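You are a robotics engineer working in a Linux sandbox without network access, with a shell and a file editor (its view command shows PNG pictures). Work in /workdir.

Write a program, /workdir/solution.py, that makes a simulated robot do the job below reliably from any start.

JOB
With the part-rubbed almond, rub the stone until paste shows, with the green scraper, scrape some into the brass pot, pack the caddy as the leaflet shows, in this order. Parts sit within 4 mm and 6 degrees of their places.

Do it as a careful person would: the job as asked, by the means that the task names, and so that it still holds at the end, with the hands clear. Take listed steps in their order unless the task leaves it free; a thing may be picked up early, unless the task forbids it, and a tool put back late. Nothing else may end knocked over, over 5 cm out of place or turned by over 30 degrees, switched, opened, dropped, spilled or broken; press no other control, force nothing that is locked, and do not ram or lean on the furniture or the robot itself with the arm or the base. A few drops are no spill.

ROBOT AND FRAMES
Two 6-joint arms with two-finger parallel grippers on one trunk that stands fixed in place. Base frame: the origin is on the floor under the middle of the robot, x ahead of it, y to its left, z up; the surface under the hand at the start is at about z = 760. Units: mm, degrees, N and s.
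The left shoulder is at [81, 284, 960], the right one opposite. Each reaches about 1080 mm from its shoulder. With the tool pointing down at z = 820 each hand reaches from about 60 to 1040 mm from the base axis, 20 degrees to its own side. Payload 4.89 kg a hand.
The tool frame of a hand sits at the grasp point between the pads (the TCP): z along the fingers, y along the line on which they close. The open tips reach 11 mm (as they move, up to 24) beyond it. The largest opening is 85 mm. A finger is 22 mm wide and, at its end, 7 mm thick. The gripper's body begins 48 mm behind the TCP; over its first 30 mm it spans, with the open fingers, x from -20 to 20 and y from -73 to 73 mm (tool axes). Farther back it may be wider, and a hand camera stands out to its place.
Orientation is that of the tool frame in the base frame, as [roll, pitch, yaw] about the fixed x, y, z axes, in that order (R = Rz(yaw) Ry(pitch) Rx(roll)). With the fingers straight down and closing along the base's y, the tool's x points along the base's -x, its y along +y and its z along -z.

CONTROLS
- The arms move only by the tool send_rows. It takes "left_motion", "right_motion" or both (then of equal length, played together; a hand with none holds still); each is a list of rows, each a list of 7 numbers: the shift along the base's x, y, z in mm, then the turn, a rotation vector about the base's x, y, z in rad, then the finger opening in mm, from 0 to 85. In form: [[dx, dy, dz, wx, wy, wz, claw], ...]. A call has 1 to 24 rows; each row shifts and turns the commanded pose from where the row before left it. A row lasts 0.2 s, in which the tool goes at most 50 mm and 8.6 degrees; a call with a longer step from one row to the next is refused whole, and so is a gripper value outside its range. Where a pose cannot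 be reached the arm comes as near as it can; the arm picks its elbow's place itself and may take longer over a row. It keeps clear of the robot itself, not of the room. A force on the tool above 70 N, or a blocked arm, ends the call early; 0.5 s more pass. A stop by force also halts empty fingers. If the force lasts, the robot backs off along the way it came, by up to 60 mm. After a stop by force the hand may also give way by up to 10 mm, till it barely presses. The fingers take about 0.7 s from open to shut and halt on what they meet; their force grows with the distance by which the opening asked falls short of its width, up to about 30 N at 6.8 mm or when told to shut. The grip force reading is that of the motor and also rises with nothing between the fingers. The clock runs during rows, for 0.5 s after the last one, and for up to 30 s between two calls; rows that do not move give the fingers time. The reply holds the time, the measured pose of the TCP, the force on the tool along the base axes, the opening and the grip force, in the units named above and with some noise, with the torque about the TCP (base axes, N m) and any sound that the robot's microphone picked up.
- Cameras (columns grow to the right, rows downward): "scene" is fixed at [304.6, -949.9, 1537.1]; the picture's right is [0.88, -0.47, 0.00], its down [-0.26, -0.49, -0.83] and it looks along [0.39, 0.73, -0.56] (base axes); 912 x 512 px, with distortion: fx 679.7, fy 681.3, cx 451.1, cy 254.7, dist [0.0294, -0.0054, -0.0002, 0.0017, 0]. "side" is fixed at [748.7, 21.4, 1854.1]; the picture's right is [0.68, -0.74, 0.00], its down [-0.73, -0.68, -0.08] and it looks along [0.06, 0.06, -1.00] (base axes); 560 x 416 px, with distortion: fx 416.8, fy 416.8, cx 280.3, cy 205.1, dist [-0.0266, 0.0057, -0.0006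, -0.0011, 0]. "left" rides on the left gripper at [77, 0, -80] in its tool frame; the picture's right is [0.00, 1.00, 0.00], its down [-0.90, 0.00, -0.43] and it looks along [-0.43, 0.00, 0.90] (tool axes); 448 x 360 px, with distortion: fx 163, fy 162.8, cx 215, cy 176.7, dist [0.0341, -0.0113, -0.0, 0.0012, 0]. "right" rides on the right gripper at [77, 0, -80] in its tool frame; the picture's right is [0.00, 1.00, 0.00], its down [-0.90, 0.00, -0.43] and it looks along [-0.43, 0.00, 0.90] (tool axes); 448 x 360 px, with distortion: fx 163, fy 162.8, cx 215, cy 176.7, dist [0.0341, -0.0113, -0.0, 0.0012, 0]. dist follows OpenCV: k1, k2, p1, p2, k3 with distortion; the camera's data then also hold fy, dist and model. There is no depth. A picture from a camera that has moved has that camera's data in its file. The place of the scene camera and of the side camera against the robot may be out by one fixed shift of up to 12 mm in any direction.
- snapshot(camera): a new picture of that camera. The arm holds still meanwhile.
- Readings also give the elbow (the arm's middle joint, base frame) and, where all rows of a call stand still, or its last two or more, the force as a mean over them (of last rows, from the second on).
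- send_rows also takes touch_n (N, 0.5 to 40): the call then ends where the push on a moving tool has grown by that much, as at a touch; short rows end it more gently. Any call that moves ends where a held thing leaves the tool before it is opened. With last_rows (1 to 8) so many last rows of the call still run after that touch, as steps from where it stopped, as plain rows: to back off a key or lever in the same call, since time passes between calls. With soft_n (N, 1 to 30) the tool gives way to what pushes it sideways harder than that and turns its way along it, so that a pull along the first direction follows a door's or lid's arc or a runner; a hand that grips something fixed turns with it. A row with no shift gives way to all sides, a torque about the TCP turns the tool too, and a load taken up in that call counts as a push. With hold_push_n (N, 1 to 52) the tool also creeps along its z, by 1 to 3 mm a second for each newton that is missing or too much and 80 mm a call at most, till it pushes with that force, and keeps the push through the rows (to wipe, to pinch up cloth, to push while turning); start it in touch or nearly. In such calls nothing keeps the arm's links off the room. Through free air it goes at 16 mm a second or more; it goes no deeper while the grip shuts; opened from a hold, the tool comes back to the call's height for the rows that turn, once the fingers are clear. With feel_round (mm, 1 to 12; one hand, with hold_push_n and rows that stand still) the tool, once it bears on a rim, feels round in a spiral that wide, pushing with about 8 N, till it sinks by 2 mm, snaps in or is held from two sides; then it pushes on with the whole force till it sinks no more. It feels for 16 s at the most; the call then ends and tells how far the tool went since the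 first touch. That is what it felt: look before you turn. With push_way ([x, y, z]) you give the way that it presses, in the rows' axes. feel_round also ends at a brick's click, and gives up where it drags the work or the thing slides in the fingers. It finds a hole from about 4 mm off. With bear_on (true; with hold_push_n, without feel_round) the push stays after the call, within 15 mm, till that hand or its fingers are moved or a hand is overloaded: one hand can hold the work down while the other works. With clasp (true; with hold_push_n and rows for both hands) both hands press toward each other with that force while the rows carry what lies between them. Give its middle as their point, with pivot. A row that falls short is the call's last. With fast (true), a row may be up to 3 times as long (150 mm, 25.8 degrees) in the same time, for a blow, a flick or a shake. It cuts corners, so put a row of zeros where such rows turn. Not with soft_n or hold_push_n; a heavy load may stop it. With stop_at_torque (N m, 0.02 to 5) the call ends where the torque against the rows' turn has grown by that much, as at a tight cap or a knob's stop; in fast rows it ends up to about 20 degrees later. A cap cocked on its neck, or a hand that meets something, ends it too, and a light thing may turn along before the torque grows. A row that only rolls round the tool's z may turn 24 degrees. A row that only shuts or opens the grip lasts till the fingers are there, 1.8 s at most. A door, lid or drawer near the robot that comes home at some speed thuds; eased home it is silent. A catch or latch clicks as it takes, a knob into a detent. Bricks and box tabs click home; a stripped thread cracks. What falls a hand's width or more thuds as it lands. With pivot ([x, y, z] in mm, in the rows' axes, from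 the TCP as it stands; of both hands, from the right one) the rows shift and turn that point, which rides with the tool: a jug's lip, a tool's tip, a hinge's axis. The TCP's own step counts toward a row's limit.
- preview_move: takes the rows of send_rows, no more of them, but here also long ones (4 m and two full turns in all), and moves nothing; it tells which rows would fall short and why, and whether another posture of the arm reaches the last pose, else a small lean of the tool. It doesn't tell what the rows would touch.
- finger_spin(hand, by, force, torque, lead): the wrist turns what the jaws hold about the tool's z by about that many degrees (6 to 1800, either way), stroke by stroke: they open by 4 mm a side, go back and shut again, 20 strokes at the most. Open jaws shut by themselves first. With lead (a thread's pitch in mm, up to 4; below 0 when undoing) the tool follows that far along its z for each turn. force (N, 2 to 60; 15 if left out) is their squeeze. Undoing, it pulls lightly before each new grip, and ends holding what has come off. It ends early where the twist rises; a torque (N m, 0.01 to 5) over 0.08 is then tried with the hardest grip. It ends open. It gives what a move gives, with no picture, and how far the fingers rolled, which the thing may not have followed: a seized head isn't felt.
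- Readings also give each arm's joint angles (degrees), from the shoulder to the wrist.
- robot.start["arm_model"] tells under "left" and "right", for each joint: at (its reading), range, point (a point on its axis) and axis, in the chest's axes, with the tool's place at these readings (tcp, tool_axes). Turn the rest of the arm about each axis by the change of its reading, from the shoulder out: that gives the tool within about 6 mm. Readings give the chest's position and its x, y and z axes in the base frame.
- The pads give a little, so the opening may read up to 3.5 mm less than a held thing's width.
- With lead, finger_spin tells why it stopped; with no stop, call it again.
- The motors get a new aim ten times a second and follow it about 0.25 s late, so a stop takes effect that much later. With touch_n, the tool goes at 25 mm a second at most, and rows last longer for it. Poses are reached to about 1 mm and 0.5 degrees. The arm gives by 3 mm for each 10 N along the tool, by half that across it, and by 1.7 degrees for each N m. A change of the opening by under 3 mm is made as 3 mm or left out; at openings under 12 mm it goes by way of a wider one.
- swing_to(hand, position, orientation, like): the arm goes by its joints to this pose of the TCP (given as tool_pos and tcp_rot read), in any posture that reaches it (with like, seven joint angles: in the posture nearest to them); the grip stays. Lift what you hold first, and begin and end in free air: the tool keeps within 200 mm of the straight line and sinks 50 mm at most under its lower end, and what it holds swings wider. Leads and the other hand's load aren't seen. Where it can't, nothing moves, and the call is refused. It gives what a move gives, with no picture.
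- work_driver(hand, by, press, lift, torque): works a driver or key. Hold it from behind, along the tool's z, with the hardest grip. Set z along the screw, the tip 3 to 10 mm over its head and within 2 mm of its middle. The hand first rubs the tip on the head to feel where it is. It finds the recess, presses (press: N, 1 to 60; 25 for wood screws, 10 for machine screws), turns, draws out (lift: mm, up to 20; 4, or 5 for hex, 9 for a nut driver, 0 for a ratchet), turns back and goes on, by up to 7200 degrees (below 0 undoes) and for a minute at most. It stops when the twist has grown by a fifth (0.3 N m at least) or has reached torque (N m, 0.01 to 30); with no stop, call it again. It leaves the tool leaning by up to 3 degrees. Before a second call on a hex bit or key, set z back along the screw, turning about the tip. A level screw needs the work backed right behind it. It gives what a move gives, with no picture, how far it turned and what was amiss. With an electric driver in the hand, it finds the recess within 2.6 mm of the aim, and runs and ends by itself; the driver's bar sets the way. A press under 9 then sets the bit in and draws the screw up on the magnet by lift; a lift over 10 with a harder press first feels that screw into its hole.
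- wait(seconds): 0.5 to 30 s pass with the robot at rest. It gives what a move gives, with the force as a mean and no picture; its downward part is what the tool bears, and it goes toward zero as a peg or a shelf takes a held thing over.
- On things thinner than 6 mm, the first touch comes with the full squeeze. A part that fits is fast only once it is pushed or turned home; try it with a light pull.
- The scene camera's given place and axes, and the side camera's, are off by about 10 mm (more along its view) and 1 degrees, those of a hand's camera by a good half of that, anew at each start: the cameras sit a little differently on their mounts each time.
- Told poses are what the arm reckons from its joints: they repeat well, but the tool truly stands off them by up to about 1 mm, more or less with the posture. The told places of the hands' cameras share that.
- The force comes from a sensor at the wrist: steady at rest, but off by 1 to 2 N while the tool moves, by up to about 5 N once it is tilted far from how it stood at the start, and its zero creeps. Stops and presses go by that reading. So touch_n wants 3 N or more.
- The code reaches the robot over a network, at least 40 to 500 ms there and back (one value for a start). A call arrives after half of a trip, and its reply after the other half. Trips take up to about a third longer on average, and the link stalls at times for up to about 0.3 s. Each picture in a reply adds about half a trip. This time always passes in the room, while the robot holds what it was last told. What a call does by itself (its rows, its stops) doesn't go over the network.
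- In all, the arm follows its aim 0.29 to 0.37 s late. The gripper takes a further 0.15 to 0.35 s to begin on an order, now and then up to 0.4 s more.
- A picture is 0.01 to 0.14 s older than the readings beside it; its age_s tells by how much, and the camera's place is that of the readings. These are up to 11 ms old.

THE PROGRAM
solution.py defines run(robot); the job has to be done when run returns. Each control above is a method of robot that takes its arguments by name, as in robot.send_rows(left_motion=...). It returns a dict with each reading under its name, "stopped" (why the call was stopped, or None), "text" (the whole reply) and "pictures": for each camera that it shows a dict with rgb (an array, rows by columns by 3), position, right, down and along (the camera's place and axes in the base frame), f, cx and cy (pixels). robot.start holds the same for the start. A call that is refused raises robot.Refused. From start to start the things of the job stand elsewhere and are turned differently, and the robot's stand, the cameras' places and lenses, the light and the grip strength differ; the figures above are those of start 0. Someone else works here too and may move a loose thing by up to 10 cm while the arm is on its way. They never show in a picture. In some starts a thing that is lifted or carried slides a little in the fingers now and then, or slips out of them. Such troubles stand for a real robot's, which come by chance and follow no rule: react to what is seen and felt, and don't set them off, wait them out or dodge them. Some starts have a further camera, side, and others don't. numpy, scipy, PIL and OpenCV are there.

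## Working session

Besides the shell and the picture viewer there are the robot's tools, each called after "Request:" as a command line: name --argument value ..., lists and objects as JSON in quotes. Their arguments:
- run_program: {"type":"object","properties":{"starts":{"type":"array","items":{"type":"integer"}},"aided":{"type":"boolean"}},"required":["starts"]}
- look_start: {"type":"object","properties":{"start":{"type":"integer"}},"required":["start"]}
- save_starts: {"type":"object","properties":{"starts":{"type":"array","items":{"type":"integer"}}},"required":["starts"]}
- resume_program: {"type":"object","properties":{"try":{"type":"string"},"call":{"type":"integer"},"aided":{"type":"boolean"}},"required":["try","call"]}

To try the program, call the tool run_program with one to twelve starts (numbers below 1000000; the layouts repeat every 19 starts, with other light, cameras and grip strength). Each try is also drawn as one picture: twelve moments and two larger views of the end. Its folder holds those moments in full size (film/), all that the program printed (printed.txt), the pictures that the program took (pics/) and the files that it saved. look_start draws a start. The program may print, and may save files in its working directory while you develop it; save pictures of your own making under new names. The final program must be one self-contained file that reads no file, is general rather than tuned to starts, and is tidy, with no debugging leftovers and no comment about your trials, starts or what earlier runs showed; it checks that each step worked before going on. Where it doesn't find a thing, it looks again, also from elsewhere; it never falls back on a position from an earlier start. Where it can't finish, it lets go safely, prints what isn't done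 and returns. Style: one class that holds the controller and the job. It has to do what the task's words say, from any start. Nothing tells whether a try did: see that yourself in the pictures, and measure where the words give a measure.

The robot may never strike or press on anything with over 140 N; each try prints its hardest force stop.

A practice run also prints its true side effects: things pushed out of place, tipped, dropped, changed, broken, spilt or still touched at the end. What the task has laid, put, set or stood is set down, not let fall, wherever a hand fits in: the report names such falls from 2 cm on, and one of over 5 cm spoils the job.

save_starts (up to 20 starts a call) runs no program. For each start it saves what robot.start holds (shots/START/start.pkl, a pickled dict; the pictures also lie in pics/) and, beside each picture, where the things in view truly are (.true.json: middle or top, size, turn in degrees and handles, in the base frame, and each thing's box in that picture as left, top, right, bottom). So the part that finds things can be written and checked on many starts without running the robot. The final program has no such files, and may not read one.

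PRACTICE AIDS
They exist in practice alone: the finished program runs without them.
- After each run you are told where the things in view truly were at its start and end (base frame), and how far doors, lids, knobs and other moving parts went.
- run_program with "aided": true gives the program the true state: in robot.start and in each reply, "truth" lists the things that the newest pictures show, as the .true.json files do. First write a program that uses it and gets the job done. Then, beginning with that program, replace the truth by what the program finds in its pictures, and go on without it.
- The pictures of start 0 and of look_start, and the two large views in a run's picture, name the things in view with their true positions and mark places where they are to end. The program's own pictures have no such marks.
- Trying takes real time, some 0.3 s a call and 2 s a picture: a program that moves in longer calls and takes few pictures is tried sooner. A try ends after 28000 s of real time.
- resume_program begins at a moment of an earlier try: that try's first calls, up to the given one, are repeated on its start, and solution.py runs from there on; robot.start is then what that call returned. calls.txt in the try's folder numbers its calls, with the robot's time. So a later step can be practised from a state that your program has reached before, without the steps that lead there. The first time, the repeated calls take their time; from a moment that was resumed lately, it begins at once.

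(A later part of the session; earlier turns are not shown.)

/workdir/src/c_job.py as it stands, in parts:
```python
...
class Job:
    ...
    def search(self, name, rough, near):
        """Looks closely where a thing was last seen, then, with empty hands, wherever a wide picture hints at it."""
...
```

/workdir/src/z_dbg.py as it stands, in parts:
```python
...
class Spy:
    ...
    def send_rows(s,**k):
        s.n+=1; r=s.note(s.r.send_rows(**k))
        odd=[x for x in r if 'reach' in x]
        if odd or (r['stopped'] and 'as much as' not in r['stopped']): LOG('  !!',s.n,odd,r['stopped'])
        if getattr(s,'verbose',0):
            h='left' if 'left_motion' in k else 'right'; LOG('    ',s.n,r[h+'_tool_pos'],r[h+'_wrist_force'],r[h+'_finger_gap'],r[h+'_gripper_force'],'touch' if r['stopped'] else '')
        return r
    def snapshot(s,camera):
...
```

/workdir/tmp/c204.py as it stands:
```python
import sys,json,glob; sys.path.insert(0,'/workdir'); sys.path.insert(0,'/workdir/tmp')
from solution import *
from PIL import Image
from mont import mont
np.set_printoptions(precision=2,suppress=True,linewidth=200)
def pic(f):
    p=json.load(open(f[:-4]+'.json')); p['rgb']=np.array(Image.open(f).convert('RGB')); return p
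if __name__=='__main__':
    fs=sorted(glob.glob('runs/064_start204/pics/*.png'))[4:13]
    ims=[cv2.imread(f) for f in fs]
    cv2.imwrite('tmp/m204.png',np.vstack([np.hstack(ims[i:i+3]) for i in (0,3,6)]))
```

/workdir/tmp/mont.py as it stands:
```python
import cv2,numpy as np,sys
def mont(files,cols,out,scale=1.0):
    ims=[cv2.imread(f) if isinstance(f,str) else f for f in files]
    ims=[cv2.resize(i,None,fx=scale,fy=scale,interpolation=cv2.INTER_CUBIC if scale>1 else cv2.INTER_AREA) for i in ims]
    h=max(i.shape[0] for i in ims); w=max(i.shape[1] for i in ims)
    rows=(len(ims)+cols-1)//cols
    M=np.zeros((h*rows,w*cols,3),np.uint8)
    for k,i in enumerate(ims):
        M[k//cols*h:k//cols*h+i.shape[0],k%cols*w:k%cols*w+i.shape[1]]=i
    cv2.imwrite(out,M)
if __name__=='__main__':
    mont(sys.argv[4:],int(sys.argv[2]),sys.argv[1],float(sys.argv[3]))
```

Request:
run_program --starts '[3000,3001,3002,3003,3004,3005,3006,3007,3008,3009,3010,3011]'

```text
start 3000: the program ran to its end; ended at 820 s after 349 calls; force stops 0; side effects: none; picture: runs/079_start3000/film.png
truly, at the start (base frame, mm): part-rubbed almond middle [789.0, -202.0, 779.0], turned 149.0 degrees; rubbing stone middle [791.0, -188.0, 769.0], turned -89.0 degrees; green scraper middle [529.0, -42.0, 767.0], turned 14.0 degrees; brass pot middle [690.0, -403.0, 773.0], turned -92.0 degrees; teak caddy middle [582.0, -246.0, 769.0], turned -97.0 degrees; face-pack spatula middle [504.0, -569.0, 764.0], turned -110.0 degrees; sandalwood stick middle [592.0, 52.0, 768.0], turned 8.0 degrees; turmeric root middle [601.0, 101.0, 767.0], turned -5.0 degrees; nutmeg middle [579.0, 169.0, 769.0], turned -4.0 degrees; pot lid middle [584.0, -474.0, 773.0], turned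 -89.0 degrees; small steel bowl middle [720.0, -497.0, 775.0], turned -94.0 degrees; almond middle [713.0, 121.0, 764.0], turned 26.0 degrees; almond middle [737.0, 36.0, 768.0], turned 101.0 degrees; almond middle [699.0, -26.0, 764.0], turned -54.0 degrees; wide steel bowl middle [753.0, 32.0, 776.0], turned -94.0 degrees; almond middle [757.0, 47.0, 768.0], turned 76.0 degrees
truly, at the end (base frame, mm): part-rubbed almond middle [781.0, -221.0, 779.0], turned 153.0 degrees; rubbing stone middle [793.0, -188.0, 769.0], turned -88.0 degrees; green scraper middle [594.0, -167.0, 777.0], turned -98.0 degrees; brass pot middle [580.0, -354.0, 783.0], turned -92.0 degrees; teak caddy middle [582.0, -246.0, 769.0], turned -97.0 degrees; face-pack spatula middle [632.0, -177.0, 774.0], turned -97.0 degrees; sandalwood stick middle [557.0, -146.0, 778.0], turned -98.0 degrees; turmeric root middle [545.0, -245.0, 777.0], turned -98.0 degrees; nutmeg middle [604.0, -289.0, 779.0], turned -98.0 degrees; pot lid middle [579.0, -354.0, 803.0], turned -89.0 degrees; small steel bowl middle [720.0, -497.0, 775.0], turned -94.0 degrees; teaspoon middle [722.0, -628.0, 767.0], turned -8.0 degrees; lid middle [761.0, -715.0, 800.0], turned -94.0 degrees; little glass jar middle [761.0, -715.0, 781.0], turned -94.0 degrees; sponge middle [711.0, -872.0, 776.0]
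Done.

start 3001: the program ran to its end; ended at 903 s after 374 calls; force stops 0; side effects: none; picture: runs/079_start3001/film.png
truly, at the start (base frame, mm): part-rubbed almond middle [904.0, -156.0, 779.0], turned 144.0 degrees; rubbing stone middle [908.0, -142.0, 769.0], turned -94.0 degrees; green scraper middle [713.0, 49.0, 767.0], turned 1.0 degrees; brass pot middle [877.0, -282.0, 773.0], turned -103.0 degrees; teak caddy middle [720.0, -129.0, 769.0], turned -87.0 degrees; face-pack spatula middle [720.0, -485.0, 764.0], turned -96.0 degrees; sandalwood stick middle [734.0, 109.0, 768.0], turned 149.0 degrees; turmeric root middle [728.0, 169.0, 767.0], turned -7.0 degrees; nutmeg middle [735.0, 241.0, 769.0], turned -13.0 degrees; pot lid middle [724.0, -364.0, 773.0], turned -100.0 degrees; almond middle [826.0, 212.0, 764.0], turned 31.0 degrees; almond middle [857.0, 130.0, 768.0], turned 106.0 degrees; almond middle [823.0, 65.0, 764.0], turned -49.0 degrees; wide steel bowl middle [872.0, 127.0, 776.0], turned -89.0 degrees; almond middle [875.0, 143.0, 768.0], turned 81.0 degrees; almond middle [873.0, 113.0, 768.0], turned -69.0 degrees
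truly, at the end (base frame, mm): part-rubbed almond middle [893.0, -175.0, 779.0], turned 146.0 degrees; rubbing stone middle [909.0, -142.0, 769.0], turned -94.0 degrees; green scraper middle [719.0, -50.0, 777.0], turned -87.0 degrees; brass pot middle [738.0, -237.0, 783.0], turned -101.0 degrees; teak caddy middle [720.0, -129.0, 769.0], turned -87.0 degrees; face-pack spatula middle [759.0, -54.0, 774.0], turned -87.0 degrees; sandalwood stick middle [678.0, -37.0, 778.0], turned 93.0 degrees; turmeric root middle [683.0, -137.0, 777.0], turned -87.0 degrees; nutmeg middle [750.0, -170.0, 779.0], turned -87.0 degrees; pot lid middle [737.0, -237.0, 803.0], turned -100.0 degrees; right table drawer middle [714.0, -466.0, 645.0], slid to 0.0 (shut 0.0, open 300.0)
truly, parts that move: right table drawer slides from 0 (shut) to 300 (open) mm: 0 at the start, 0 to 0 on the way, 0 at the end
Done.

start 3002: the program ran to its end; ended at 873 s after 375 calls; force stops 0; side effects: none; picture: runs/079_start3002/film.png
truly, at the start (base frame, mm): part-rubbed almond middle [961.0, 70.0, 779.0], turned 171.0 degrees; rubbing stone middle [958.0, 85.0, 769.0], turned -67.0 degrees; green scraper middle [708.0, 241.0, 767.0], turned 0.0 degrees; brass pot middle [893.0, -111.0, 773.0], turned -72.0 degrees; teak caddy middle [707.0, 11.0, 769.0], turned -106.0 degrees; face-pack spatula middle [695.0, -299.0, 764.0], turned 83.0 degrees; sandalwood stick middle [670.0, 304.0, 768.0], turned 15.0 degrees; turmeric root middle [709.0, 370.0, 767.0], turned 26.0 degrees; nutmeg middle [697.0, 415.0, 769.0], turned -7.0 degrees; pot lid middle [798.0, -243.0, 773.0], turned -61.0 degrees; almond middle [832.0, 394.0, 764.0], turned 33.0 degrees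; almond middle [833.0, 247.0, 764.0], turned -47.0 degrees; almond middle [865.0, 313.0, 768.0], turned 108.0 degrees
truly, at the end (base frame, mm): part-rubbed almond middle [962.0, 118.0, 779.0], turned 174.0 degrees; rubbing stone middle [956.0, 87.0, 769.0], turned -74.0 degrees; green scraper middle [730.0, 87.0, 777.0], turned -105.0 degrees; brass pot middle [690.0, -96.0, 783.0], turned -72.0 degrees; teak caddy middle [707.0, 11.0, 769.0], turned -106.0 degrees; face-pack spatula middle [767.0, 71.0, 774.0], turned -106.0 degrees; sandalwood stick middle [696.0, 113.0, 778.0], turned -106.0 degrees; turmeric root middle [670.0, 17.0, 777.0], turned -105.0 degrees; nutmeg middle [723.0, -36.0, 779.0], turned -107.0 degrees; pot lid middle [690.0, -97.0, 803.0], turned -62.0 degrees
truly, parts that move: right table drawer slides from 0 (shut) to 300 (open) mm: 0 at the start, 0 to 0 on the way, 0 at the end
Done.

start 3003: the program ran to its end; ended at 932 s after 369 calls; force stops 0; side effects: none; picture: runs/079_start3003/film.png
truly, at the start (base frame, mm): part-rubbed almond middle [973.0, 1.0, 779.0], turned 157.0 degrees; rubbing stone middle [974.0, 16.0, 769.0], turned -81.0 degrees; green scraper middle [736.0, 148.0, 767.0], turned -174.0 degrees; brass pot middle [899.0, -197.0, 773.0], turned -91.0 degrees; teak caddy middle [758.0, -52.0, 769.0], turned -90.0 degrees; face-pack spatula middle [769.0, -372.0, 764.0], turned 163.0 degrees; sandalwood stick middle [716.0, 233.0, 768.0], turned -10.0 degrees; turmeric root middle [742.0, 297.0, 767.0], turned 19.0 degrees; nutmeg middle [722.0, 349.0, 769.0], turned 7.0 degrees; pot lid middle [848.0, -283.0, 773.0], turned -81.0 degrees; almond middle [856.0, 332.0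, 764.0], turned 36.0 degrees; almond middle [867.0, 185.0, 764.0], turned -44.0 degrees; almond middle [895.0, 253.0, 768.0], turned 111.0 degrees; wide steel bowl middle [910.0, 251.0, 776.0], turned -84.0 degrees; small steel bowl middle [970.0, -275.0, 775.0], turned -84.0 degrees; almond middle [911.0, 267.0, 768.0], turned 86.0 degrees
truly, at the end (base frame, mm): part-rubbed almond middle [982.0, 40.0, 779.0], turned 161.0 degrees; rubbing stone middle [970.0, 16.0, 769.0], turned -85.0 degrees; green scraper middle [722.0, 25.0, 777.0], turned -89.0 degrees; brass pot middle [735.0, -159.0, 783.0], turned -91.0 degrees; teak caddy middle [721.0, -52.0, 769.0], turned -89.0 degrees; face-pack spatula middle [760.0, 24.0, 774.0], turned -88.0 degrees; sandalwood stick middle [682.0, 44.0, 778.0], turned -89.0 degrees; turmeric root middle [684.0, -57.0, 777.0], turned -88.0 degrees; nutmeg middle [749.0, -91.0, 779.0], turned -89.0 degrees; pot lid middle [735.0, -159.0, 803.0], turned -81.0 degrees
truly, parts that move: right table drawer slides from 0 (shut) to 300 (open) mm: 0 at the start, 0 to 0 on the way, 0 at the end
Done.

start 3004: the program ran to its end; ended at 880 s after 365 calls; force stops 0; side effects: none; picture: runs/079_start3004/film.png
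truly, at the start (base frame, mm): part-rubbed almond middle [874.0, -19.0, 779.0], turned -175.0 degrees; rubbing stone middle [868.0, -6.0, 769.0], turned -53.0 degrees; green scraper middle [632.0, 135.0, 767.0], turned -14.0 degrees; brass pot middle [783.0, -191.0, 773.0], turned -80.0 degrees; teak caddy middle [608.0, -102.0, 769.0], turned 71.0 degrees; face-pack spatula middle [721.0, -397.0, 764.0], turned -4.0 degrees; sandalwood stick middle [646.0, 201.0, 768.0], turned 11.0 degrees; turmeric root middle [590.0, 239.0, 767.0], turned 23.0 degrees; nutmeg middle [620.0, 296.0, 769.0], turned -27.0 degrees; pot lid middle [687.0, -313.0, 773.0], turned -86.0 degrees; small steel bowl middle [849.0, -316.0, 775.0], turned -83.0 degrees; almond middle [732.0, 291.0, 764.0], turned 37.0 degrees; almond middle [744.0, 144.0, 764.0], turned -43.0 degrees; almond middle [771.0, 212.0, 768.0], turned 112.0 degrees; wide steel bowl middle [787.0, 210.0, 776.0], turned -83.0 degrees; almond middle [788.0, 227.0, 768.0], turned 87.0 degrees
truly, at the end (base frame, mm): part-rubbed almond middle [877.0, -38.0, 779.0], turned -171.0 degrees; rubbing stone middle [866.0, -6.0, 769.0], turned -53.0 degrees; green scraper middle [581.0, -174.0, 777.0], turned 72.0 degrees; brass pot middle [631.0, 5.0, 783.0], turned -81.0 degrees; teak caddy middle [608.0, -102.0, 769.0], turned 71.0 degrees; face-pack spatula middle [546.0, -158.0, 774.0], turned 71.0 degrees; sandalwood stick middle [612.0, -204.0, 778.0], turned 71.0 degrees; turmeric root middle [644.0, -108.0, 777.0], turned 72.0 degrees; nutmeg middle [594.0, -55.0, 779.0], turned 70.0 degrees; pot lid middle [631.0, 6.0, 803.0], turned -86.0 degrees; hand mirror middle [744.0, 532.0, 766.0], turned -75.0 degrees
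Done.

start 3005: the program ran to its end; ended at 888 s after 427 calls; force stops 0; side effects: none; picture: runs/079_start3005/film.png
truly, at the start (base frame, mm): part-rubbed almond middle [887.0, -77.0, 779.0], turned 121.0 degrees; rubbing stone middle [896.0, -65.0, 769.0], turned -117.0 degrees; green scraper middle [672.0, 77.0, 767.0], turned 172.0 degrees; brass pot middle [805.0, -251.0, 773.0], turned -83.0 degrees; teak caddy middle [659.0, -120.0, 769.0], turned -106.0 degrees; face-pack spatula middle [574.0, -424.0, 764.0], turned -93.0 degrees; sandalwood stick middle [688.0, 165.0, 768.0], turned 15.0 degrees; turmeric root middle [704.0, 234.0, 767.0], turned -3.0 degrees; nutmeg middle [685.0, 288.0, 769.0], turned 12.0 degrees; pot lid middle [695.0, -333.0, 773.0], turned -84.0 degrees; small steel bowl middle [808.0, -370.0, 775.0], turned -95.0 degrees; almond middle [798.0, 101.0, 764.0], turned -55.0 degrees; teaspoon middle [807.0, -501.0, 767.0], turned -9.0 degrees; almond middle [816.0, 247.0, 764.0], turned 25.0 degrees
truly, at the end (base frame, mm): part-rubbed almond middle [866.0, -85.0, 779.0], turned 125.0 degrees; rubbing stone middle [893.0, -65.0, 769.0], turned -124.0 degrees; green scraper middle [683.0, -45.0, 777.0], turned -107.0 degrees; brass pot middle [639.0, -229.0, 783.0], turned -77.0 degrees; teak caddy middle [658.0, -121.0, 769.0], turned -107.0 degrees; face-pack spatula middle [719.0, -62.0, 774.0], turned -106.0 degrees; sandalwood stick middle [650.0, -20.0, 778.0], turned -107.0 degrees; turmeric root middle [622.0, -114.0, 777.0], turned -106.0 degrees; nutmeg middle [675.0, -169.0, 779.0], turned -106.0 degrees; pot lid middle [639.0, -228.0, 803.0], turned -82.0 degrees; sponge middle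 [792.0, -745.0, 776.0]; lid middle [845.0, -589.0, 800.0], turned -95.0 degrees; right table drawer middle [636.0, -416.0, 645.0], slid to 0.0 (shut 0.0, open 300.0); little glass jar middle [845.0, -589.0, 781.0], turned -95.0 degrees; teaspoon middle [807.0, -501.0, 767.0], turned -9.0 degrees
truly, parts that move: right table drawer slides from 0 (shut) to 300 (open) mm: 0 at the start, 0 to 0 on the way, 0 at the end; left table drawer slides from 0 (shut) to 300 (open) mm: 0 at the start, 0 to 0 on the way, 0 at the end
Trying to pack the lid: the lid does not sink into its place
Done.

start 3006: the program ran to its end; ended at 797 s after 365 calls; force stops 0; side effects: none; picture: runs/079_start3006/film.png
truly, at the start (base frame, mm): part-rubbed almond middle [884.0, -7.0, 779.0], turned 166.0 degrees; rubbing stone middle [882.0, 8.0, 769.0], turned -72.0 degrees; green scraper middle [600.0, 193.0, 767.0], turned -10.0 degrees; brass pot middle [818.0, -152.0, 773.0], turned -70.0 degrees; teak caddy middle [613.0, -37.0, 769.0], turned -70.0 degrees; face-pack spatula middle [710.0, -356.0, 764.0], turned 107.0 degrees; sandalwood stick middle [592.0, 259.0, 768.0], turned 7.0 degrees; turmeric root middle [630.0, 319.0, 767.0], turned 33.0 degrees; nutmeg middle [639.0, 373.0, 769.0], turned 23.0 degrees; pot lid middle [661.0, -251.0, 773.0], turned -91.0 degrees; almond middle [745.0, 349.0, 764.0], turned 34.0 degrees; almond middle [780.0, 269.0, 768.0], turned 109.0 degrees; wide steel bowl middle [795.0, 266.0, 776.0], turned -86.0 degrees; almond middle [797.0, 282.0, 768.0], turned 84.0 degrees; almond middle [796.0, 252.0, 768.0], turned -66.0 degrees; almond middle [815.0, 267.0, 768.0], turned -81.0 degrees
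truly, at the end (base frame, mm): part-rubbed almond middle [879.0, -27.0, 779.0], turned 168.0 degrees; rubbing stone middle [881.0, 8.0, 769.0], turned -72.0 degrees; green scraper middle [587.0, 38.0, 777.0], turned -70.0 degrees; brass pot middle [660.0, -135.0, 783.0], turned -69.0 degrees; teak caddy middle [613.0, -37.0, 769.0], turned -70.0 degrees; face-pack spatula middle [626.0, 48.0, 774.0], turned -71.0 degrees; sandalwood stick middle [546.0, 40.0, 778.0], turned -71.0 degrees; turmeric root middle [579.0, -54.0, 777.0], turned -70.0 degrees; nutmeg middle [653.0, -64.0, 779.0], turned -71.0 degrees; pot lid middle [660.0, -134.0, 803.0], turned -92.0 degrees; hand mirror middle [768.0, 590.0, 766.0], turned -78.0 degrees; almond middle [745.0, 349.0, 764.0], turned 34.0 degrees
truly, parts that move: right table drawer slides from 0 (shut) to 300 (open) mm: 0 at the start, 0 to 0 on the way, 0 at the end
Done.

start 3007: the program ran to its end; ended at 770 s after 340 calls; force stops 0; side effects: none; picture: runs/079_start3007/film.png
truly, at the start (base frame, mm): part-rubbed almond middle [900.0, -175.0, 779.0], turned 122.0 degrees; rubbing stone middle [908.0, -164.0, 769.0], turned -116.0 degrees; green scraper middle [720.0, 11.0, 767.0], turned 1.0 degrees; brass pot middle [804.0, -362.0, 773.0], turned -68.0 degrees; teak caddy middle [628.0, -182.0, 769.0], turned 105.0 degrees; face-pack spatula middle [598.0, -519.0, 764.0], turned 154.0 degrees; sandalwood stick middle [699.0, 73.0, 768.0], turned -21.0 degrees; turmeric root middle [741.0, 134.0, 767.0], turned 7.0 degrees; nutmeg middle [696.0, 188.0, 769.0], turned -30.0 degrees; pot lid middle [688.0, -416.0, 773.0], turned -111.0 degrees; small steel bowl middle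 [817.0, -457.0, 775.0], turned -96.0 degrees; almond middle [833.0, 160.0, 764.0], turned 24.0 degrees; almond middle [813.0, 14.0, 764.0], turned -56.0 degrees; almond middle [855.0, 75.0, 768.0], turned 99.0 degrees; wide steel bowl middle [870.0, 70.0, 776.0], turned -96.0 degrees; left table drawer middle [706.0, 126.0, 645.0], slid to 0.0 (shut 0.0, open 300.0)
truly, at the end (base frame, mm): part-rubbed almond middle [882.0, -192.0, 779.0], turned 129.0 degrees; rubbing stone middle [909.0, -165.0, 769.0], turned -117.0 degrees; green scraper middle [647.0, -256.0, 777.0], turned 105.0 degrees; brass pot middle [587.0, -80.0, 783.0], turned -69.0 degrees; teak caddy middle [628.0, -182.0, 769.0], turned 105.0 degrees; face-pack spatula middle [608.0, -262.0, 774.0], turned 106.0 degrees; sandalwood stick middle [688.0, -264.0, 778.0], turned 105.0 degrees; turmeric root middle [663.0, -168.0, 777.0], turned 106.0 degrees; nutmeg middle [590.0, -150.0, 779.0], turned 104.0 degrees; pot lid middle [588.0, -81.0, 803.0], turned -111.0 degrees; right table drawer middle [644.0, -500.0, 645.0], slid to 0.0 (shut 0.0, open 300.0); teaspoon middle [814.0, -588.0, 767.0], turned -10.0 degrees; small steel bowl middle [817.0, -457.0, 775.0], turned -96.0 degrees; lid middle [851.0, -677.0, 800.0], turned -96.0 degrees
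truly, parts that move: left table drawer slides from 0 (shut) to 300 (open) mm: 0 at the start, 0 to 0 on the way, 0 at the end; right table drawer slides from 0 (shut) to 300 (open) mm: 0 at the start, 0 to 0 on the way, 0 at the end
Done.

start 3008: the program ran to its end; ended at 1324 s after 644 calls; force stops 0; side effects: turmeric broken; picture: runs/079_start3008/film.png
truly, at the start (base frame, mm): part-rubbed almond middle [886.0, -241.0, 779.0], turned 152.0 degrees; rubbing stone middle [887.0, -227.0, 769.0], turned -86.0 degrees; green scraper middle [631.0, -20.0, 767.0], turned -6.0 degrees; brass pot middle [791.0, -370.0, 773.0], turned -94.0 degrees; teak caddy middle [604.0, -221.0, 769.0], turned -60.0 degrees; face-pack spatula middle [614.0, -547.0, 764.0], turned 13.0 degrees; sandalwood stick middle [644.0, 42.0, 768.0], turned -158.0 degrees; turmeric root middle [692.0, 118.0, 767.0], turned -23.0 degrees; nutmeg middle [660.0, 177.0, 769.0], turned -11.0 degrees; pot lid middle [628.0, -462.0, 773.0], turned -88.0 degrees; almond middle [790.0, 132.0, 764.0], turned 26.0 degrees; almond middle [775.0, -14.0, 764.0], turned -54.0 degrees; almond middle [814.0, 48.0, 768.0], turned 101.0 degrees; wide steel bowl middle [829.0, 43.0, 776.0], turned -94.0 degrees; almond middle [833.0, 59.0, 768.0], turned 76.0 degrees; almond middle [829.0, 29.0, 768.0], turned -74.0 degrees
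truly, at the end (base frame, mm): part-rubbed almond middle [878.0, -261.0, 779.0], turned 156.0 degrees; rubbing stone middle [889.0, -227.0, 769.0], turned -86.0 degrees; green scraper middle [635.0, -20.0, 767.0], turned -6.0 degrees; brass pot middle [670.0, -308.0, 783.0], turned -101.0 degrees; teak caddy middle [604.0, -221.0, 769.0], turned -60.0 degrees; face-pack spatula middle [614.0, -547.0, 764.0], turned 13.0 degrees; sandalwood stick middle [644.0, 42.0, 768.0], turned -158.0 degrees; turmeric root middle [692.0, 118.0, 767.0], turned -22.0 degrees; nutmeg middle [648.0, -240.0, 779.0], turned -61.0 degrees; pot lid middle [669.0, -308.0, 803.0], turned -88.0 degrees; right table drawer middle [623.0, -534.0, 645.0], slid to 0.0 (shut 0.0, open 300.0); small steel bowl middle [795.0, -486.0, 775.0], turned -94.0 degrees; teaspoon middle [796.0, -616.0, 767.0], turned -8.0 degrees; lid middle [836.0, -704.0, 800.0], turned -94.0 degrees; little glass jar middle [836.0, -704.0, 781.0], turned -94.0 degrees
truly, parts that move: kitchen scale tare button slides from 0 (shut) to 2 (open) mm: -0 at the start, -0 to -0 on the way, -0 at the end; right table drawer slides from 0 (shut) to 300 (open) mm: 0 at the start, 0 to 0 on the way, 0 at the end
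Trying to pack the pot: the pot slipped out of the fingers
Trying to pack the turmeric: the turmeric slipped out of the fingers
Trying to pack the turmeric: the turmeric is not to be seen
Trying to pack the turmeric: the turmeric is not to be seen
Trying to pack the turmeric: the turmeric is not to be seen
Trying to pack the turmeric: the turmeric is not to be seen
Trying to pack the turmeric: the turmeric is not to be seen
Trying to pack the turmeric: the turmeric is not to be seen
Trying to pack the turmeric: the turmeric is not to be seen
Trying to pack the turmeric: the turmeric is not to be seen
Trying to pack the turmeric: the turmeric is not to be seen
Not done: pack the turmeric, pack the sandalwood, pack the scraper, pack the spatula

start 3009: the program ran to its end; ended at 757 s after 360 calls; force stops 0; side effects: none; picture: runs/079_start3009/film.png
truly, at the start (base frame, mm): part-rubbed almond middle [909.0, -246.0, 779.0], turned 129.0 degrees; rubbing stone middle [916.0, -234.0, 769.0], turned -109.0 degrees; green scraper middle [667.0, 4.0, 767.0], turned -3.0 degrees; brass pot middle [844.0, -373.0, 773.0], turned -104.0 degrees; teak caddy middle [655.0, -200.0, 769.0], turned -127.0 degrees; face-pack spatula middle [645.0, -519.0, 764.0], turned -169.0 degrees; sandalwood stick middle [694.0, 57.0, 768.0], turned 150.0 degrees; turmeric root middle [708.0, 131.0, 767.0], turned 19.0 degrees; nutmeg middle [736.0, 189.0, 769.0], turned -18.0 degrees; pot lid middle [703.0, -422.0, 773.0], turned -95.0 degrees; almond middle [854.0, 142.0, 764.0], turned 24.0 degrees; almond middle [833.0, -4.0, 764.0], turned -56.0 degrees; almond middle [875.0, 57.0, 768.0], turned 99.0 degrees; wide steel bowl middle [890.0, 52.0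, 776.0], turned -96.0 degrees; almond middle [894.0, 67.0, 768.0], turned 74.0 degrees; small steel bowl middle [831.0, -475.0, 775.0], turned -96.0 degrees
truly, at the end (base frame, mm): part-rubbed almond middle [893.0, -266.0, 779.0], turned 132.0 degrees; rubbing stone middle [918.0, -236.0, 769.0], turned -110.0 degrees; green scraper middle [703.0, -139.0, 777.0], turned -126.0 degrees; brass pot middle [600.0, -295.0, 783.0], turned -103.0 degrees; teak caddy middle [655.0, -200.0, 769.0], turned -127.0 degrees; face-pack spatula middle [733.0, -165.0, 774.0], turned -126.0 degrees; sandalwood stick middle [682.0, -103.0, 778.0], turned 53.0 degrees; turmeric root middle [621.0, -182.0, 777.0], turned -127.0 degrees; nutmeg middle [653.0, -251.0, 779.0], turned -128.0 degrees; pot lid middle [600.0, -295.0, 803.0], turned -96.0 degrees; right table drawer middle [658.0, -516.0, 645.0], slid to 0.0 (shut 0.0, open 300.0); small steel bowl middle [831.0, -475.0, 775.0], turned -96.0 degrees; teaspoon middle [827.0, -606.0, 767.0], turned -10.0 degrees
truly, parts that move: right table drawer slides from 0 (shut) to 300 (open) mm: 0 at the start, 0 to 0 on the way, 0 at the end
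Done.

start 3010: the program ran to its end; ended at 830 s after 378 calls; force stops 0; side effects: none; picture: runs/079_start3010/film.png
truly, at the start (base frame, mm): part-rubbed almond middle [933.0, -2.0, 779.0], turned 143.0 degrees; rubbing stone middle [937.0, 12.0, 769.0], turned -95.0 degrees; green scraper middle [657.0, 200.0, 767.0], turned 0.0 degrees; brass pot middle [809.0, -135.0, 773.0], turned -100.0 degrees; teak caddy middle [676.0, -18.0, 769.0], turned -84.0 degrees; face-pack spatula middle [683.0, -356.0, 764.0], turned -155.0 degrees; sandalwood stick middle [701.0, 253.0, 768.0], turned 10.0 degrees; turmeric root middle [731.0, 310.0, 767.0], turned -33.0 degrees; nutmeg middle [716.0, 366.0, 769.0], turned 0.0 degrees; pot lid middle [685.0, -228.0, 773.0], turned -97.0 degrees; small steel bowl middle [859.0, -280.0, 775.0], turned -91.0 degrees; teaspoon middle [866.0, -410.0, 767.0], turned -5.0 degrees; right table drawer middle [690.0, -336.0, 645.0], slid to 0.0 (shut 0.0, open 300.0); glass bowl middle [1009.0, -275.0, 788.0], turned -64.0 degrees; lid middle [909.0, -496.0, 800.0], turned -91.0 degrees; little glass jar middle [909.0, -496.0, 781.0], turned -91.0 degrees
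truly, at the end (base frame, mm): part-rubbed almond middle [920.0, -22.0, 779.0], turned 148.0 degrees; rubbing stone middle [935.0, 10.0, 769.0], turned -95.0 degrees; green scraper middle [669.0, 62.0, 777.0], turned -83.0 degrees; brass pot middle [699.0, -124.0, 783.0], turned -100.0 degrees; teak caddy middle [676.0, -18.0, 769.0], turned -84.0 degrees; face-pack spatula middle [708.0, 61.0, 774.0], turned -84.0 degrees; sandalwood stick middle [628.0, 72.0, 778.0], turned -84.0 degrees; turmeric root middle [639.0, -27.0, 777.0], turned -83.0 degrees; nutmeg middle [708.0, -55.0, 779.0], turned -84.0 degrees; pot lid middle [699.0, -124.0, 803.0], turned -97.0 degrees
truly, parts that move: right table drawer slides from 0 (shut) to 300 (open) mm: 0 at the start, 0 to 0 on the way, 0 at the end
Done.

start 3011: the program ran to its end; ended at 943 s after 352 calls; force stops 0; side effects: none; picture: runs/079_start3011/film.png
truly, at the start (base frame, mm): part-rubbed almond middle [919.0, -46.0, 779.0], turned 133.0 degrees; rubbing stone middle [925.0, -33.0, 769.0], turned -105.0 degrees; green scraper middle [709.0, 105.0, 767.0], turned 167.0 degrees; brass pot middle [870.0, -246.0, 773.0], turned -111.0 degrees; teak caddy middle [686.0, -113.0, 769.0], turned -89.0 degrees; face-pack spatula middle [744.0, -419.0, 764.0], turned -29.0 degrees; sandalwood stick middle [700.0, 181.0, 768.0], turned 14.0 degrees; turmeric root middle [737.0, 249.0, 767.0], turned -12.0 degrees; nutmeg middle [734.0, 316.0, 769.0], turned -8.0 degrees; pot lid middle [731.0, -322.0, 773.0], turned -83.0 degrees; almond middle [830.0, 132.0, 764.0], turned -49.0 degrees; almond middle [833.0, 280.0, 764.0], turned 31.0 degrees; almond middle [864.0, 197.0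, 768.0], turned 106.0 degrees
truly, at the end (base frame, mm): part-rubbed almond middle [903.0, -66.0, 779.0], turned 138.0 degrees; rubbing stone middle [924.0, -34.0, 769.0], turned -104.0 degrees; green scraper middle [688.0, -34.0, 777.0], turned -89.0 degrees; brass pot middle [700.0, -221.0, 783.0], turned -114.0 degrees; teak caddy middle [686.0, -113.0, 769.0], turned -89.0 degrees; face-pack spatula middle [726.0, -37.0, 774.0], turned -89.0 degrees; sandalwood stick middle [648.0, -17.0, 778.0], turned -89.0 degrees; turmeric root middle [649.0, -119.0, 777.0], turned -89.0 degrees; nutmeg middle [715.0, -153.0, 779.0], turned -90.0 degrees; pot lid middle [701.0, -221.0, 803.0], turned -82.0 degrees
Done.
```

```bash
cd /workdir; ls runs/079_start3008/pics | grep png | sed -n 36,60p | tr '\n' ' '; grep -n snapshot runs/079_start3008/calls.txt | sed -n 36,52p | tr '\n' ' '; grep -l -i "broke" runs/*/* 2>/dev/null | head -20; ls runs | cut -d_ -f1 | uniq -c | tr '\n' ' '
```

```text
288_right.png 301_right.png 304_right.png 312_right.png 314_right.png 316_right.png 321_right.png 323_right.png 329_right.png 331_right.png 336_right.png 341_right.png 343_right.png 349_right.png 351_right.png 354_right.png 362_right.png 364_right.png 370_right.png 372_right.png 375_right.png 382_right.png 384_right.png 386_right.png 388_right.png 267:267 618.3 s snapshot 269:269 620.9 s snapshot 274:274 628.8 s snapshot 276:276 631.0 s snapshot 282:282 639.5 s snapshot 284:284 642.4 s snapshot 288:288 647.4 s snapshot 293:293 655.4 s snapshot 295:295 657.2 s snapshot 301:301 666.4 s snapshot 303:303 669.5 s snapshot 306:306 672.9 s snapshot 313:313 691.9 s snapshot 315:315 695.8 s snapshot 321:321 704.3 s snapshot 323:323 707.2 s snapshot 326:326 710.5 s snapshot runs/046_start47/v131_locate.pkl
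runs/054_start101/solution.py
runs/054_start102/solution.py
runs/054_start103/solution.py
runs/054_start104/solution.py
runs/054_start107/solution.py
runs/054_start109/solution.py
runs/054_start110/solution.py
runs/054_start114/solution.py
runs/055_start102/solution.py
runs/055_start111/solution.py
runs/055_start112/solution.py
runs/055_start113/solution.py
runs/055_start114/solution.py
runs/055_start115/solution.py
runs/055_start116/solution.py
runs/055_start117/solution.py
runs/055_start118/solution.py
runs/055_start128/solution.py
runs/056_start0/solution.py
      1 002       1 003       1 004       1 005       1 006       1 007       1 008       1 009       1 010       1 011       1 012       1 013       1 014       1 015       1 016       1 017       1 018       1 019       1 020       1 021       1 022       1 023       1 024       1 025       1 026       1 027       1 028       1 029       1 030       1 031       4 032       1 033       4 034       4 035       4 036       2 037       1 038       1 039       2 040      12 041       8 042       8 043       6 044       4 045      10 046       7 047      10 048       5 049       1 050       1 051       1 052       1 053       8 054      10 055       7 056       6 057       4 058       1 059       1 060       5 061       3 062       3 063      10 064      12 070       1 071      12 072       1 073      12 074      12 075      12 077       5 078      12 079 
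```

```bash
cd /workdir; cat > tmp/s3008.py <<'E'
from c204 import *
D='runs/079_start3008/pics/'
fs=[f for f in sorted(glob.glob(D+'*left.png')) if int(f[-12:-9])>100][:6]; print(fs)
ims=[cv2.resize(cv2.imread(f),None,fx=1.3,fy=1.3,interpolation=cv2.INTER_CUBIC) for f in fs[:3]]
for im,f in zip(ims,fs): cv2.putText(im,f[-13:],(4,16),0,0.5,(0,0,255),1)
fs=[D+n+'_right.png' for n in ('349','351','354')]+[D+n+'_right.png' for n in ('370','372','375')]
ims=[cv2.resize(cv2.imread(f),None,fx=1.3,fy=1.3,interpolation=cv2.INTER_CUBIC) for f in fs]
for im,f in zip(ims,fs): cv2.putText(im,f[-13:],(4,16),0,0.5,(0,0,255),1)
cv2.imwrite('tmp/m3008.png',np.vstack([np.hstack(ims[i:i+3]) for i in (0,3)]))
E
python3 tmp/s3008.py; sed -n 296,330p runs/079_start3008/calls.txt | tr '\n' ';'
```

```text
['runs/079_start3008/pics/397_left.png', 'runs/079_start3008/pics/404_left.png', 'runs/079_start3008/pics/410_left.png', 'runs/079_start3008/pics/434_left.png', 'runs/079_start3008/pics/441_left.png', 'runs/079_start3008/pics/447_left.png']
296 658.2 s send_rows;297 661.3 s send_rows;298 663.0 s send_rows;299 664.6 s send_rows;300 666.3 s send_rows;301 666.4 s snapshot;302 669.3 s send_rows;303 669.5 s snapshot;304 671.8 s send_rows;305 672.7 s send_rows;306 672.9 s snapshot;307 674.9 s send_rows;308 676.2 s send_rows;309 678.0 s send_rows;310 683.5 s send_rows;311 689.0 s send_rows;312 691.8 s send_rows;313 691.9 s snapshot;314 695.7 s send_rows;315 695.8 s snapshot;316 698.5 s send_rows;317 699.8 s send_rows;318 701.4 s send_rows;319 702.5 s send_rows;320 704.2 s send_rows;321 704.3 s snapshot;322 707.1 s send_rows;323 707.2 s snapshot;324 709.5 s send_rows;325 710.4 s send_rows;326 710.5 s snapshot;327 712.7 s send_rows;328 715.2 s send_rows;329 717.0 s send_rows;330 721.1 s send_rows;
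```

View /workdir/tmp/m3008.png

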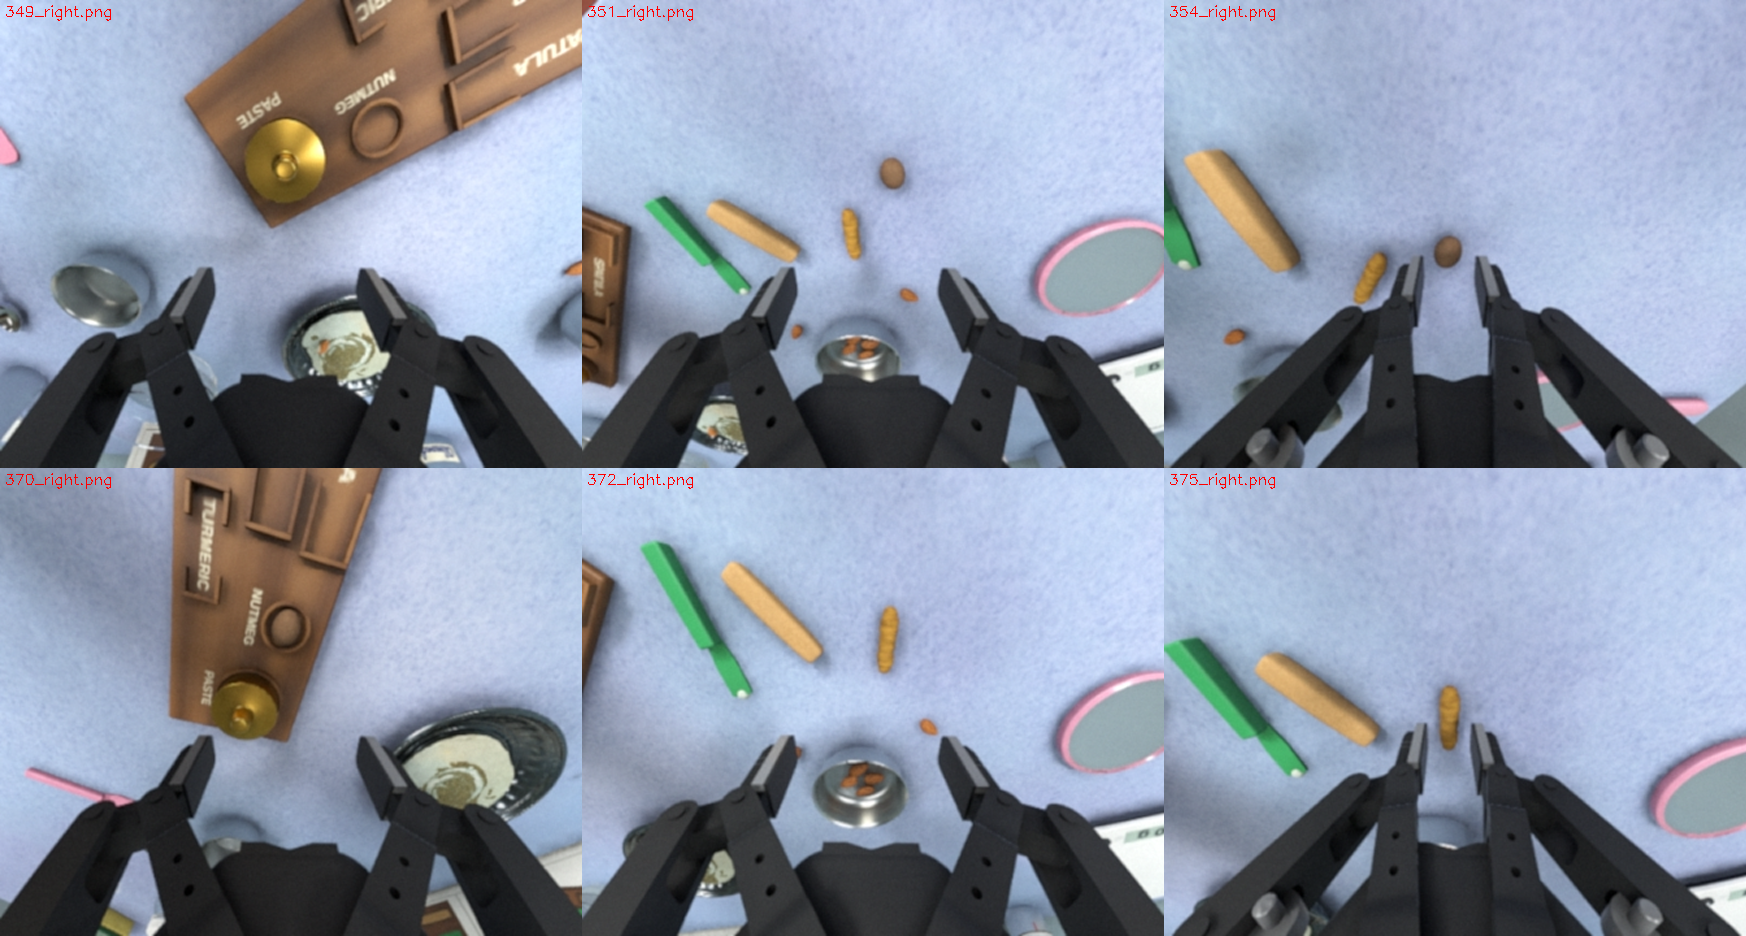

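```bash
cd /workdir; cat > solution.py <<'E'
def run(robot):
    print(robot.start['text'][-1500:])
    r=robot.send_rows(right_motion=[[0,0,5,0,0,0,11.3]]*4)
    print(r['stopped'],r['right_finger_gap'],r['right_gripper_force'])
    robot.snapshot(camera='right')
E
cat > tmp/t81.py <<'E'
import glob,re,collections
import numpy as np
R=collections.defaultdict(list)
for f in sorted(glob.glob('runs/0[4-7]*/log.txt')):
    L=open(f).read().split('\n'); cur=None
    for i,l in enumerate(L):
        m=re.search(r"\] (?:pick|retrieve) \['(\w+)'",l)
        if m: cur=m.group(1)
        if l.strip()=='take True':
            t=L[i-1].split(']')[-1].split()
            try: R[cur].append((float(t[0]),float(t[1]),f[5:-8].replace('_start','_')))
            except Exception: pass
for n,r in R.items():
    a=np.array([x[:2] for x in r]); print(n,len(r),'gap',np.percentile(a[:,0],[0,10,50,90,100]),'force',np.percentile(a[:,1],[0,10,50,90,100]))
print(sorted([x[:2] for x in R['turmeric']]))
print(sorted([x[:2] for x in R['nutmeg']]))
E
python3 tmp/t81.py
```

```text
scraper 202 gap [13.9 13.9 14.  14.1 18.2] force [20.5  23.9  30.1  42.87 45.4 ]
pot 65 gap [51.1 51.1 51.6 52.  52.2] force [15.4  17.84 21.2  25.4  30.5 ]
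lid 68 gap [13.5 13.7 14.  14.1 14.1] force [16.   17.27 23.8  41.62 44.2 ]
nutmeg 80 gap [15.9  18.68 19.15 19.6  19.7 ] force [ 4.    5.    6.8  13.96 36.4 ]
turmeric 62 gap [10.7  13.63 14.   14.1  14.1 ] force [ 2.    4.51  6.5   8.59 11.  ]
sandalwood 63 gap [16.3 18.3 18.4 18.5 22.3] force [16.1  16.72 18.2  20.16 21.9 ]
spatula 66 gap [ 3.1  10.7  10.85 11.2  11.3 ] force [ 7.8  15.95 18.4  21.6  24.3 ]
None 10 gap [18.8  18.8  19.1  19.56 20.1 ] force [3.5 3.5 4.8 5.8 5.8]
[(10.7, 3.8), (12.5, 2.0), (12.5, 4.0), (13.3, 4.1), (13.3, 4.4), (13.3, 7.2), (13.6, 10.4), (13.9, 4.2), (13.9, 4.9), (13.9, 5.8), (13.9, 6.2), (13.9, 7.1), (13.9, 7.1), (13.9, 7.7), (13.9, 8.5), (13.9, 8.6), (14.0, 4.7), (14.0, 5.1), (14.0, 5.4), (14.0, 5.6), (14.0, 5.7), (14.0, 5.7), (14.0, 5.7), (14.0, 5.9), (14.0, 6.0), (14.0, 6.0), (14.0, 6.1), (14.0, 6.5), (14.0, 6.5), (14.0, 6.6), (14.0, 7.0), (14.0, 7.3), (14.0, 7.3), (14.0, 7.4), (14.0, 7.4), (14.0, 7.4), (14.0, 7.5), (14.0, 7.9), (14.0, 7.9), (14.0, 8.0), (14.0, 8.1), (14.0, 8.3), (14.0, 8.6), (14.0, 8.7), (14.0, 9.4), (14.0, 10.8), (14.0, 11.0), (14.1, 4.5), (14.1, 4.6), (14.1, 5.0), (14.1, 5.3), (14.1, 5.8), (14.1, 5.9), (14.1, 5.9), (14.1, 6.1), (14.1, 6.2), (14.1, 6.2), (14.1, 6.5), (14.1, 6.6), (14.1, 7.4), (14.1, 7.5), (14.1, 7.7)]
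[(15.9, 36.4), (18.0, 11.9), (18.0, 21.7), (18.3, 9.4), (18.3, 20.2), (18.4, 9.6), (18.5, 28.7), (18.5, 28.8), (18.7, 5.0), (18.7, 5.5), (18.7, 5.6), (18.7, 6.8), (18.7, 7.0), (18.7, 7.0), (18.7, 8.6), (18.7, 8.7), (18.7, 12.6), (18.7, 19.4), (18.8, 4.0), (18.8, 4.5), (18.8, 5.0), (18.8, 5.4), (18.8, 5.6), (18.8, 5.8), (18.8, 6.5), (18.8, 7.2), (18.8, 7.9), (18.8, 17.8), (18.9, 6.1), (18.9, 6.5), (18.9, 6.7), (18.9, 7.2), (18.9, 7.7), (18.9, 8.4), (18.9, 8.9), (19.1, 6.2), (19.1, 6.5), (19.1, 9.7), (19.1, 12.3), (19.1, 12.5), (19.2, 6.2), (19.2, 7.3), (19.2, 7.9), (19.2, 8.2), (19.2, 8.6), (19.2, 8.8), (19.2, 9.5), (19.2, 10.1), (19.2, 10.4), (19.2, 12.4), (19.2, 13.7), (19.2, 16.3), (19.4, 5.5), (19.5, 4.8), (19.5, 5.4), (19.5, 5.6), (19.5, 5.9), (19.5, 6.2), (19.5, 6.4), (19.6, 4.4), (19.6, 4.6), (19.6, 4.9), (19.6, 5.1), (19.6, 5.3), (19.6, 5.4), (19.6, 5.5), (19.6, 5.8), (19.6, 5.9), (19.6, 5.9), (19.6, 6.0), (19.6, 6.1), (19.6, 6.2), (19.6, 6.7), (19.6, 6.8), (19.6, 6.8), (19.6, 7.1), (19.6, 7.2), (19.6, 7.3), (19.7, 4.4), (19.7, 5.3)]
```

Request:
resume_program --try "runs/079_start3008" --call 328 --aided true

```text
start 3008: the program ran to its end; ended at 717 s after 2 calls; force stops 0; side effects: turmeric broken; picture: runs/080_start3008/film.png
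truly, at the start (base frame, mm): part-rubbed almond middle [886.0, -241.0, 779.0], turned 152.0 degrees; rubbing stone middle [887.0, -227.0, 769.0], turned -86.0 degrees; green scraper middle [631.0, -20.0, 767.0], turned -6.0 degrees; brass pot middle [791.0, -370.0, 773.0], turned -94.0 degrees; teak caddy middle [604.0, -221.0, 769.0], turned -60.0 degrees; face-pack spatula middle [614.0, -547.0, 764.0], turned 13.0 degrees; sandalwood stick middle [644.0, 42.0, 768.0], turned -158.0 degrees; turmeric root middle [692.0, 118.0, 767.0], turned -23.0 degrees; nutmeg middle [660.0, 177.0, 769.0], turned -11.0 degrees; pot lid middle [628.0, -462.0, 773.0], turned -88.0 degrees; almond middle [790.0, 132.0, 764.0], turned 26.0 degrees; almond middle [775.0, -14.0, 764.0], turned -54.0 degrees; almond middle [814.0, 48.0, 768.0], turned 101.0 degrees; wide steel bowl middle [829.0, 43.0, 776.0], turned -94.0 degrees; almond middle [833.0, 59.0, 768.0], turned 76.0 degrees; almond middle [829.0, 29.0, 768.0], turned -74.0 degrees
truly, at the end (base frame, mm): part-rubbed almond middle [878.0, -261.0, 779.0], turned 156.0 degrees; rubbing stone middle [889.0, -227.0, 769.0], turned -86.0 degrees; green scraper middle [635.0, -20.0, 767.0], turned -6.0 degrees; brass pot middle [670.0, -308.0, 783.0], turned -101.0 degrees; teak caddy middle [604.0, -221.0, 769.0], turned -60.0 degrees; face-pack spatula middle [614.0, -547.0, 764.0], turned 13.0 degrees; sandalwood stick middle [644.0, 42.0, 768.0], turned -158.0 degrees; turmeric root middle [692.0, 118.0, 767.0], turned -22.0 degrees; nutmeg middle [648.0, -240.0, 779.0], turned -61.0 degrees; pot lid middle [669.0, -308.0, 803.0], turned -88.0 degrees; almond middle [790.0, 132.0, 764.0], turned 26.0 degrees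; almond middle [814.0, 48.0, 768.0], turned 101.0 degrees; almond middle [833.0, 59.0, 768.0], turned 76.0 degrees; wide steel bowl middle [829.0, 43.0, 776.0], turned -94.0 degrees; almond middle [775.0, -14.0, 764.0], turned -54.0 degrees; almond middle [829.0, 29.0, 768.0], turned -74.0 degrees
clock: 715.2
left_tool_pos: [469.8, 591.0, 1000.0]
left_tcp_rot: [-179.7, 0.1, 180.0]
left_wrist_force: [0.0, 0.0, -0.2]
left_mean force: [-0.24, 0.02, -0.16]
left_torque: [0.02, 0.02, 0.02]
left_finger_gap: 85.1
left_gripper_force: 0.0
left_joint angles: [-40.4, -5.7, 0.0, 116.8, 110.9, 89.7, -40.4]
left_elbow: [32.0, 387.0, 1383.1]
right_tool_pos: [690.7, 118.3, 785.6]
right_tcp_rot: [-180.0, -0.1, 157.7]
right_wrist_force: [0.3, -0.3, 0.0]
right_mean force: [0.02, -0.18, -0.09]
right_torque: [0.02, 0.05, -0.01]
right_finger_gap: 10.4
right_gripper_force: 33.2
right_joint angles: [31.1, 57.9, 0.0, 56.0, 113.8, 89.9, 53.4]
right_elbow: [363.9, -228.0, 1186.0]
right joints allow a turn about the tool's z of: [120.0, -220.0]
chest position: [-0.0, -0.0, 959.7]
chest axes: [[1.0, 0.0, 0.0], [0.0, 1.0, 0.0], [0.0, 0.0, 1.0]]
stopped in row 1 (right hand): the held thing left the tool; the commanded pose is now the measured one
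None 11.2 0.0
```

```bash
cd /workdir; cat > solution.py <<'E'
def run(robot):
    t=[robot.start['clock']]
    print(robot.start['right_finger_gap'],robot.start['right_tool_pos'])
    def g(*o):
        r=robot.send_rows(right_motion=[[0,0,0,0,0,0,x] for x in o]); d=r['clock']-t[0]; t[0]=r['clock']
        return '%.1f/%.0f/%.1f'%(r['right_finger_gap'],r['right_gripper_force'],d)
    out={}
    for i in range(14):
        for k,seq in dict(now=[[11.3]],two=[[17],[11.3]],rows=[[24,20,17,14.3,11.3]],w12=[[12.1]],two12=[[17],[12.1]]).items():
            for o in seq: s=g(*o)
            out.setdefault(k,[]).append(s); g(28)
    for k,v in out.items(): print(k,*v)
E
```

```text
(no output)
```

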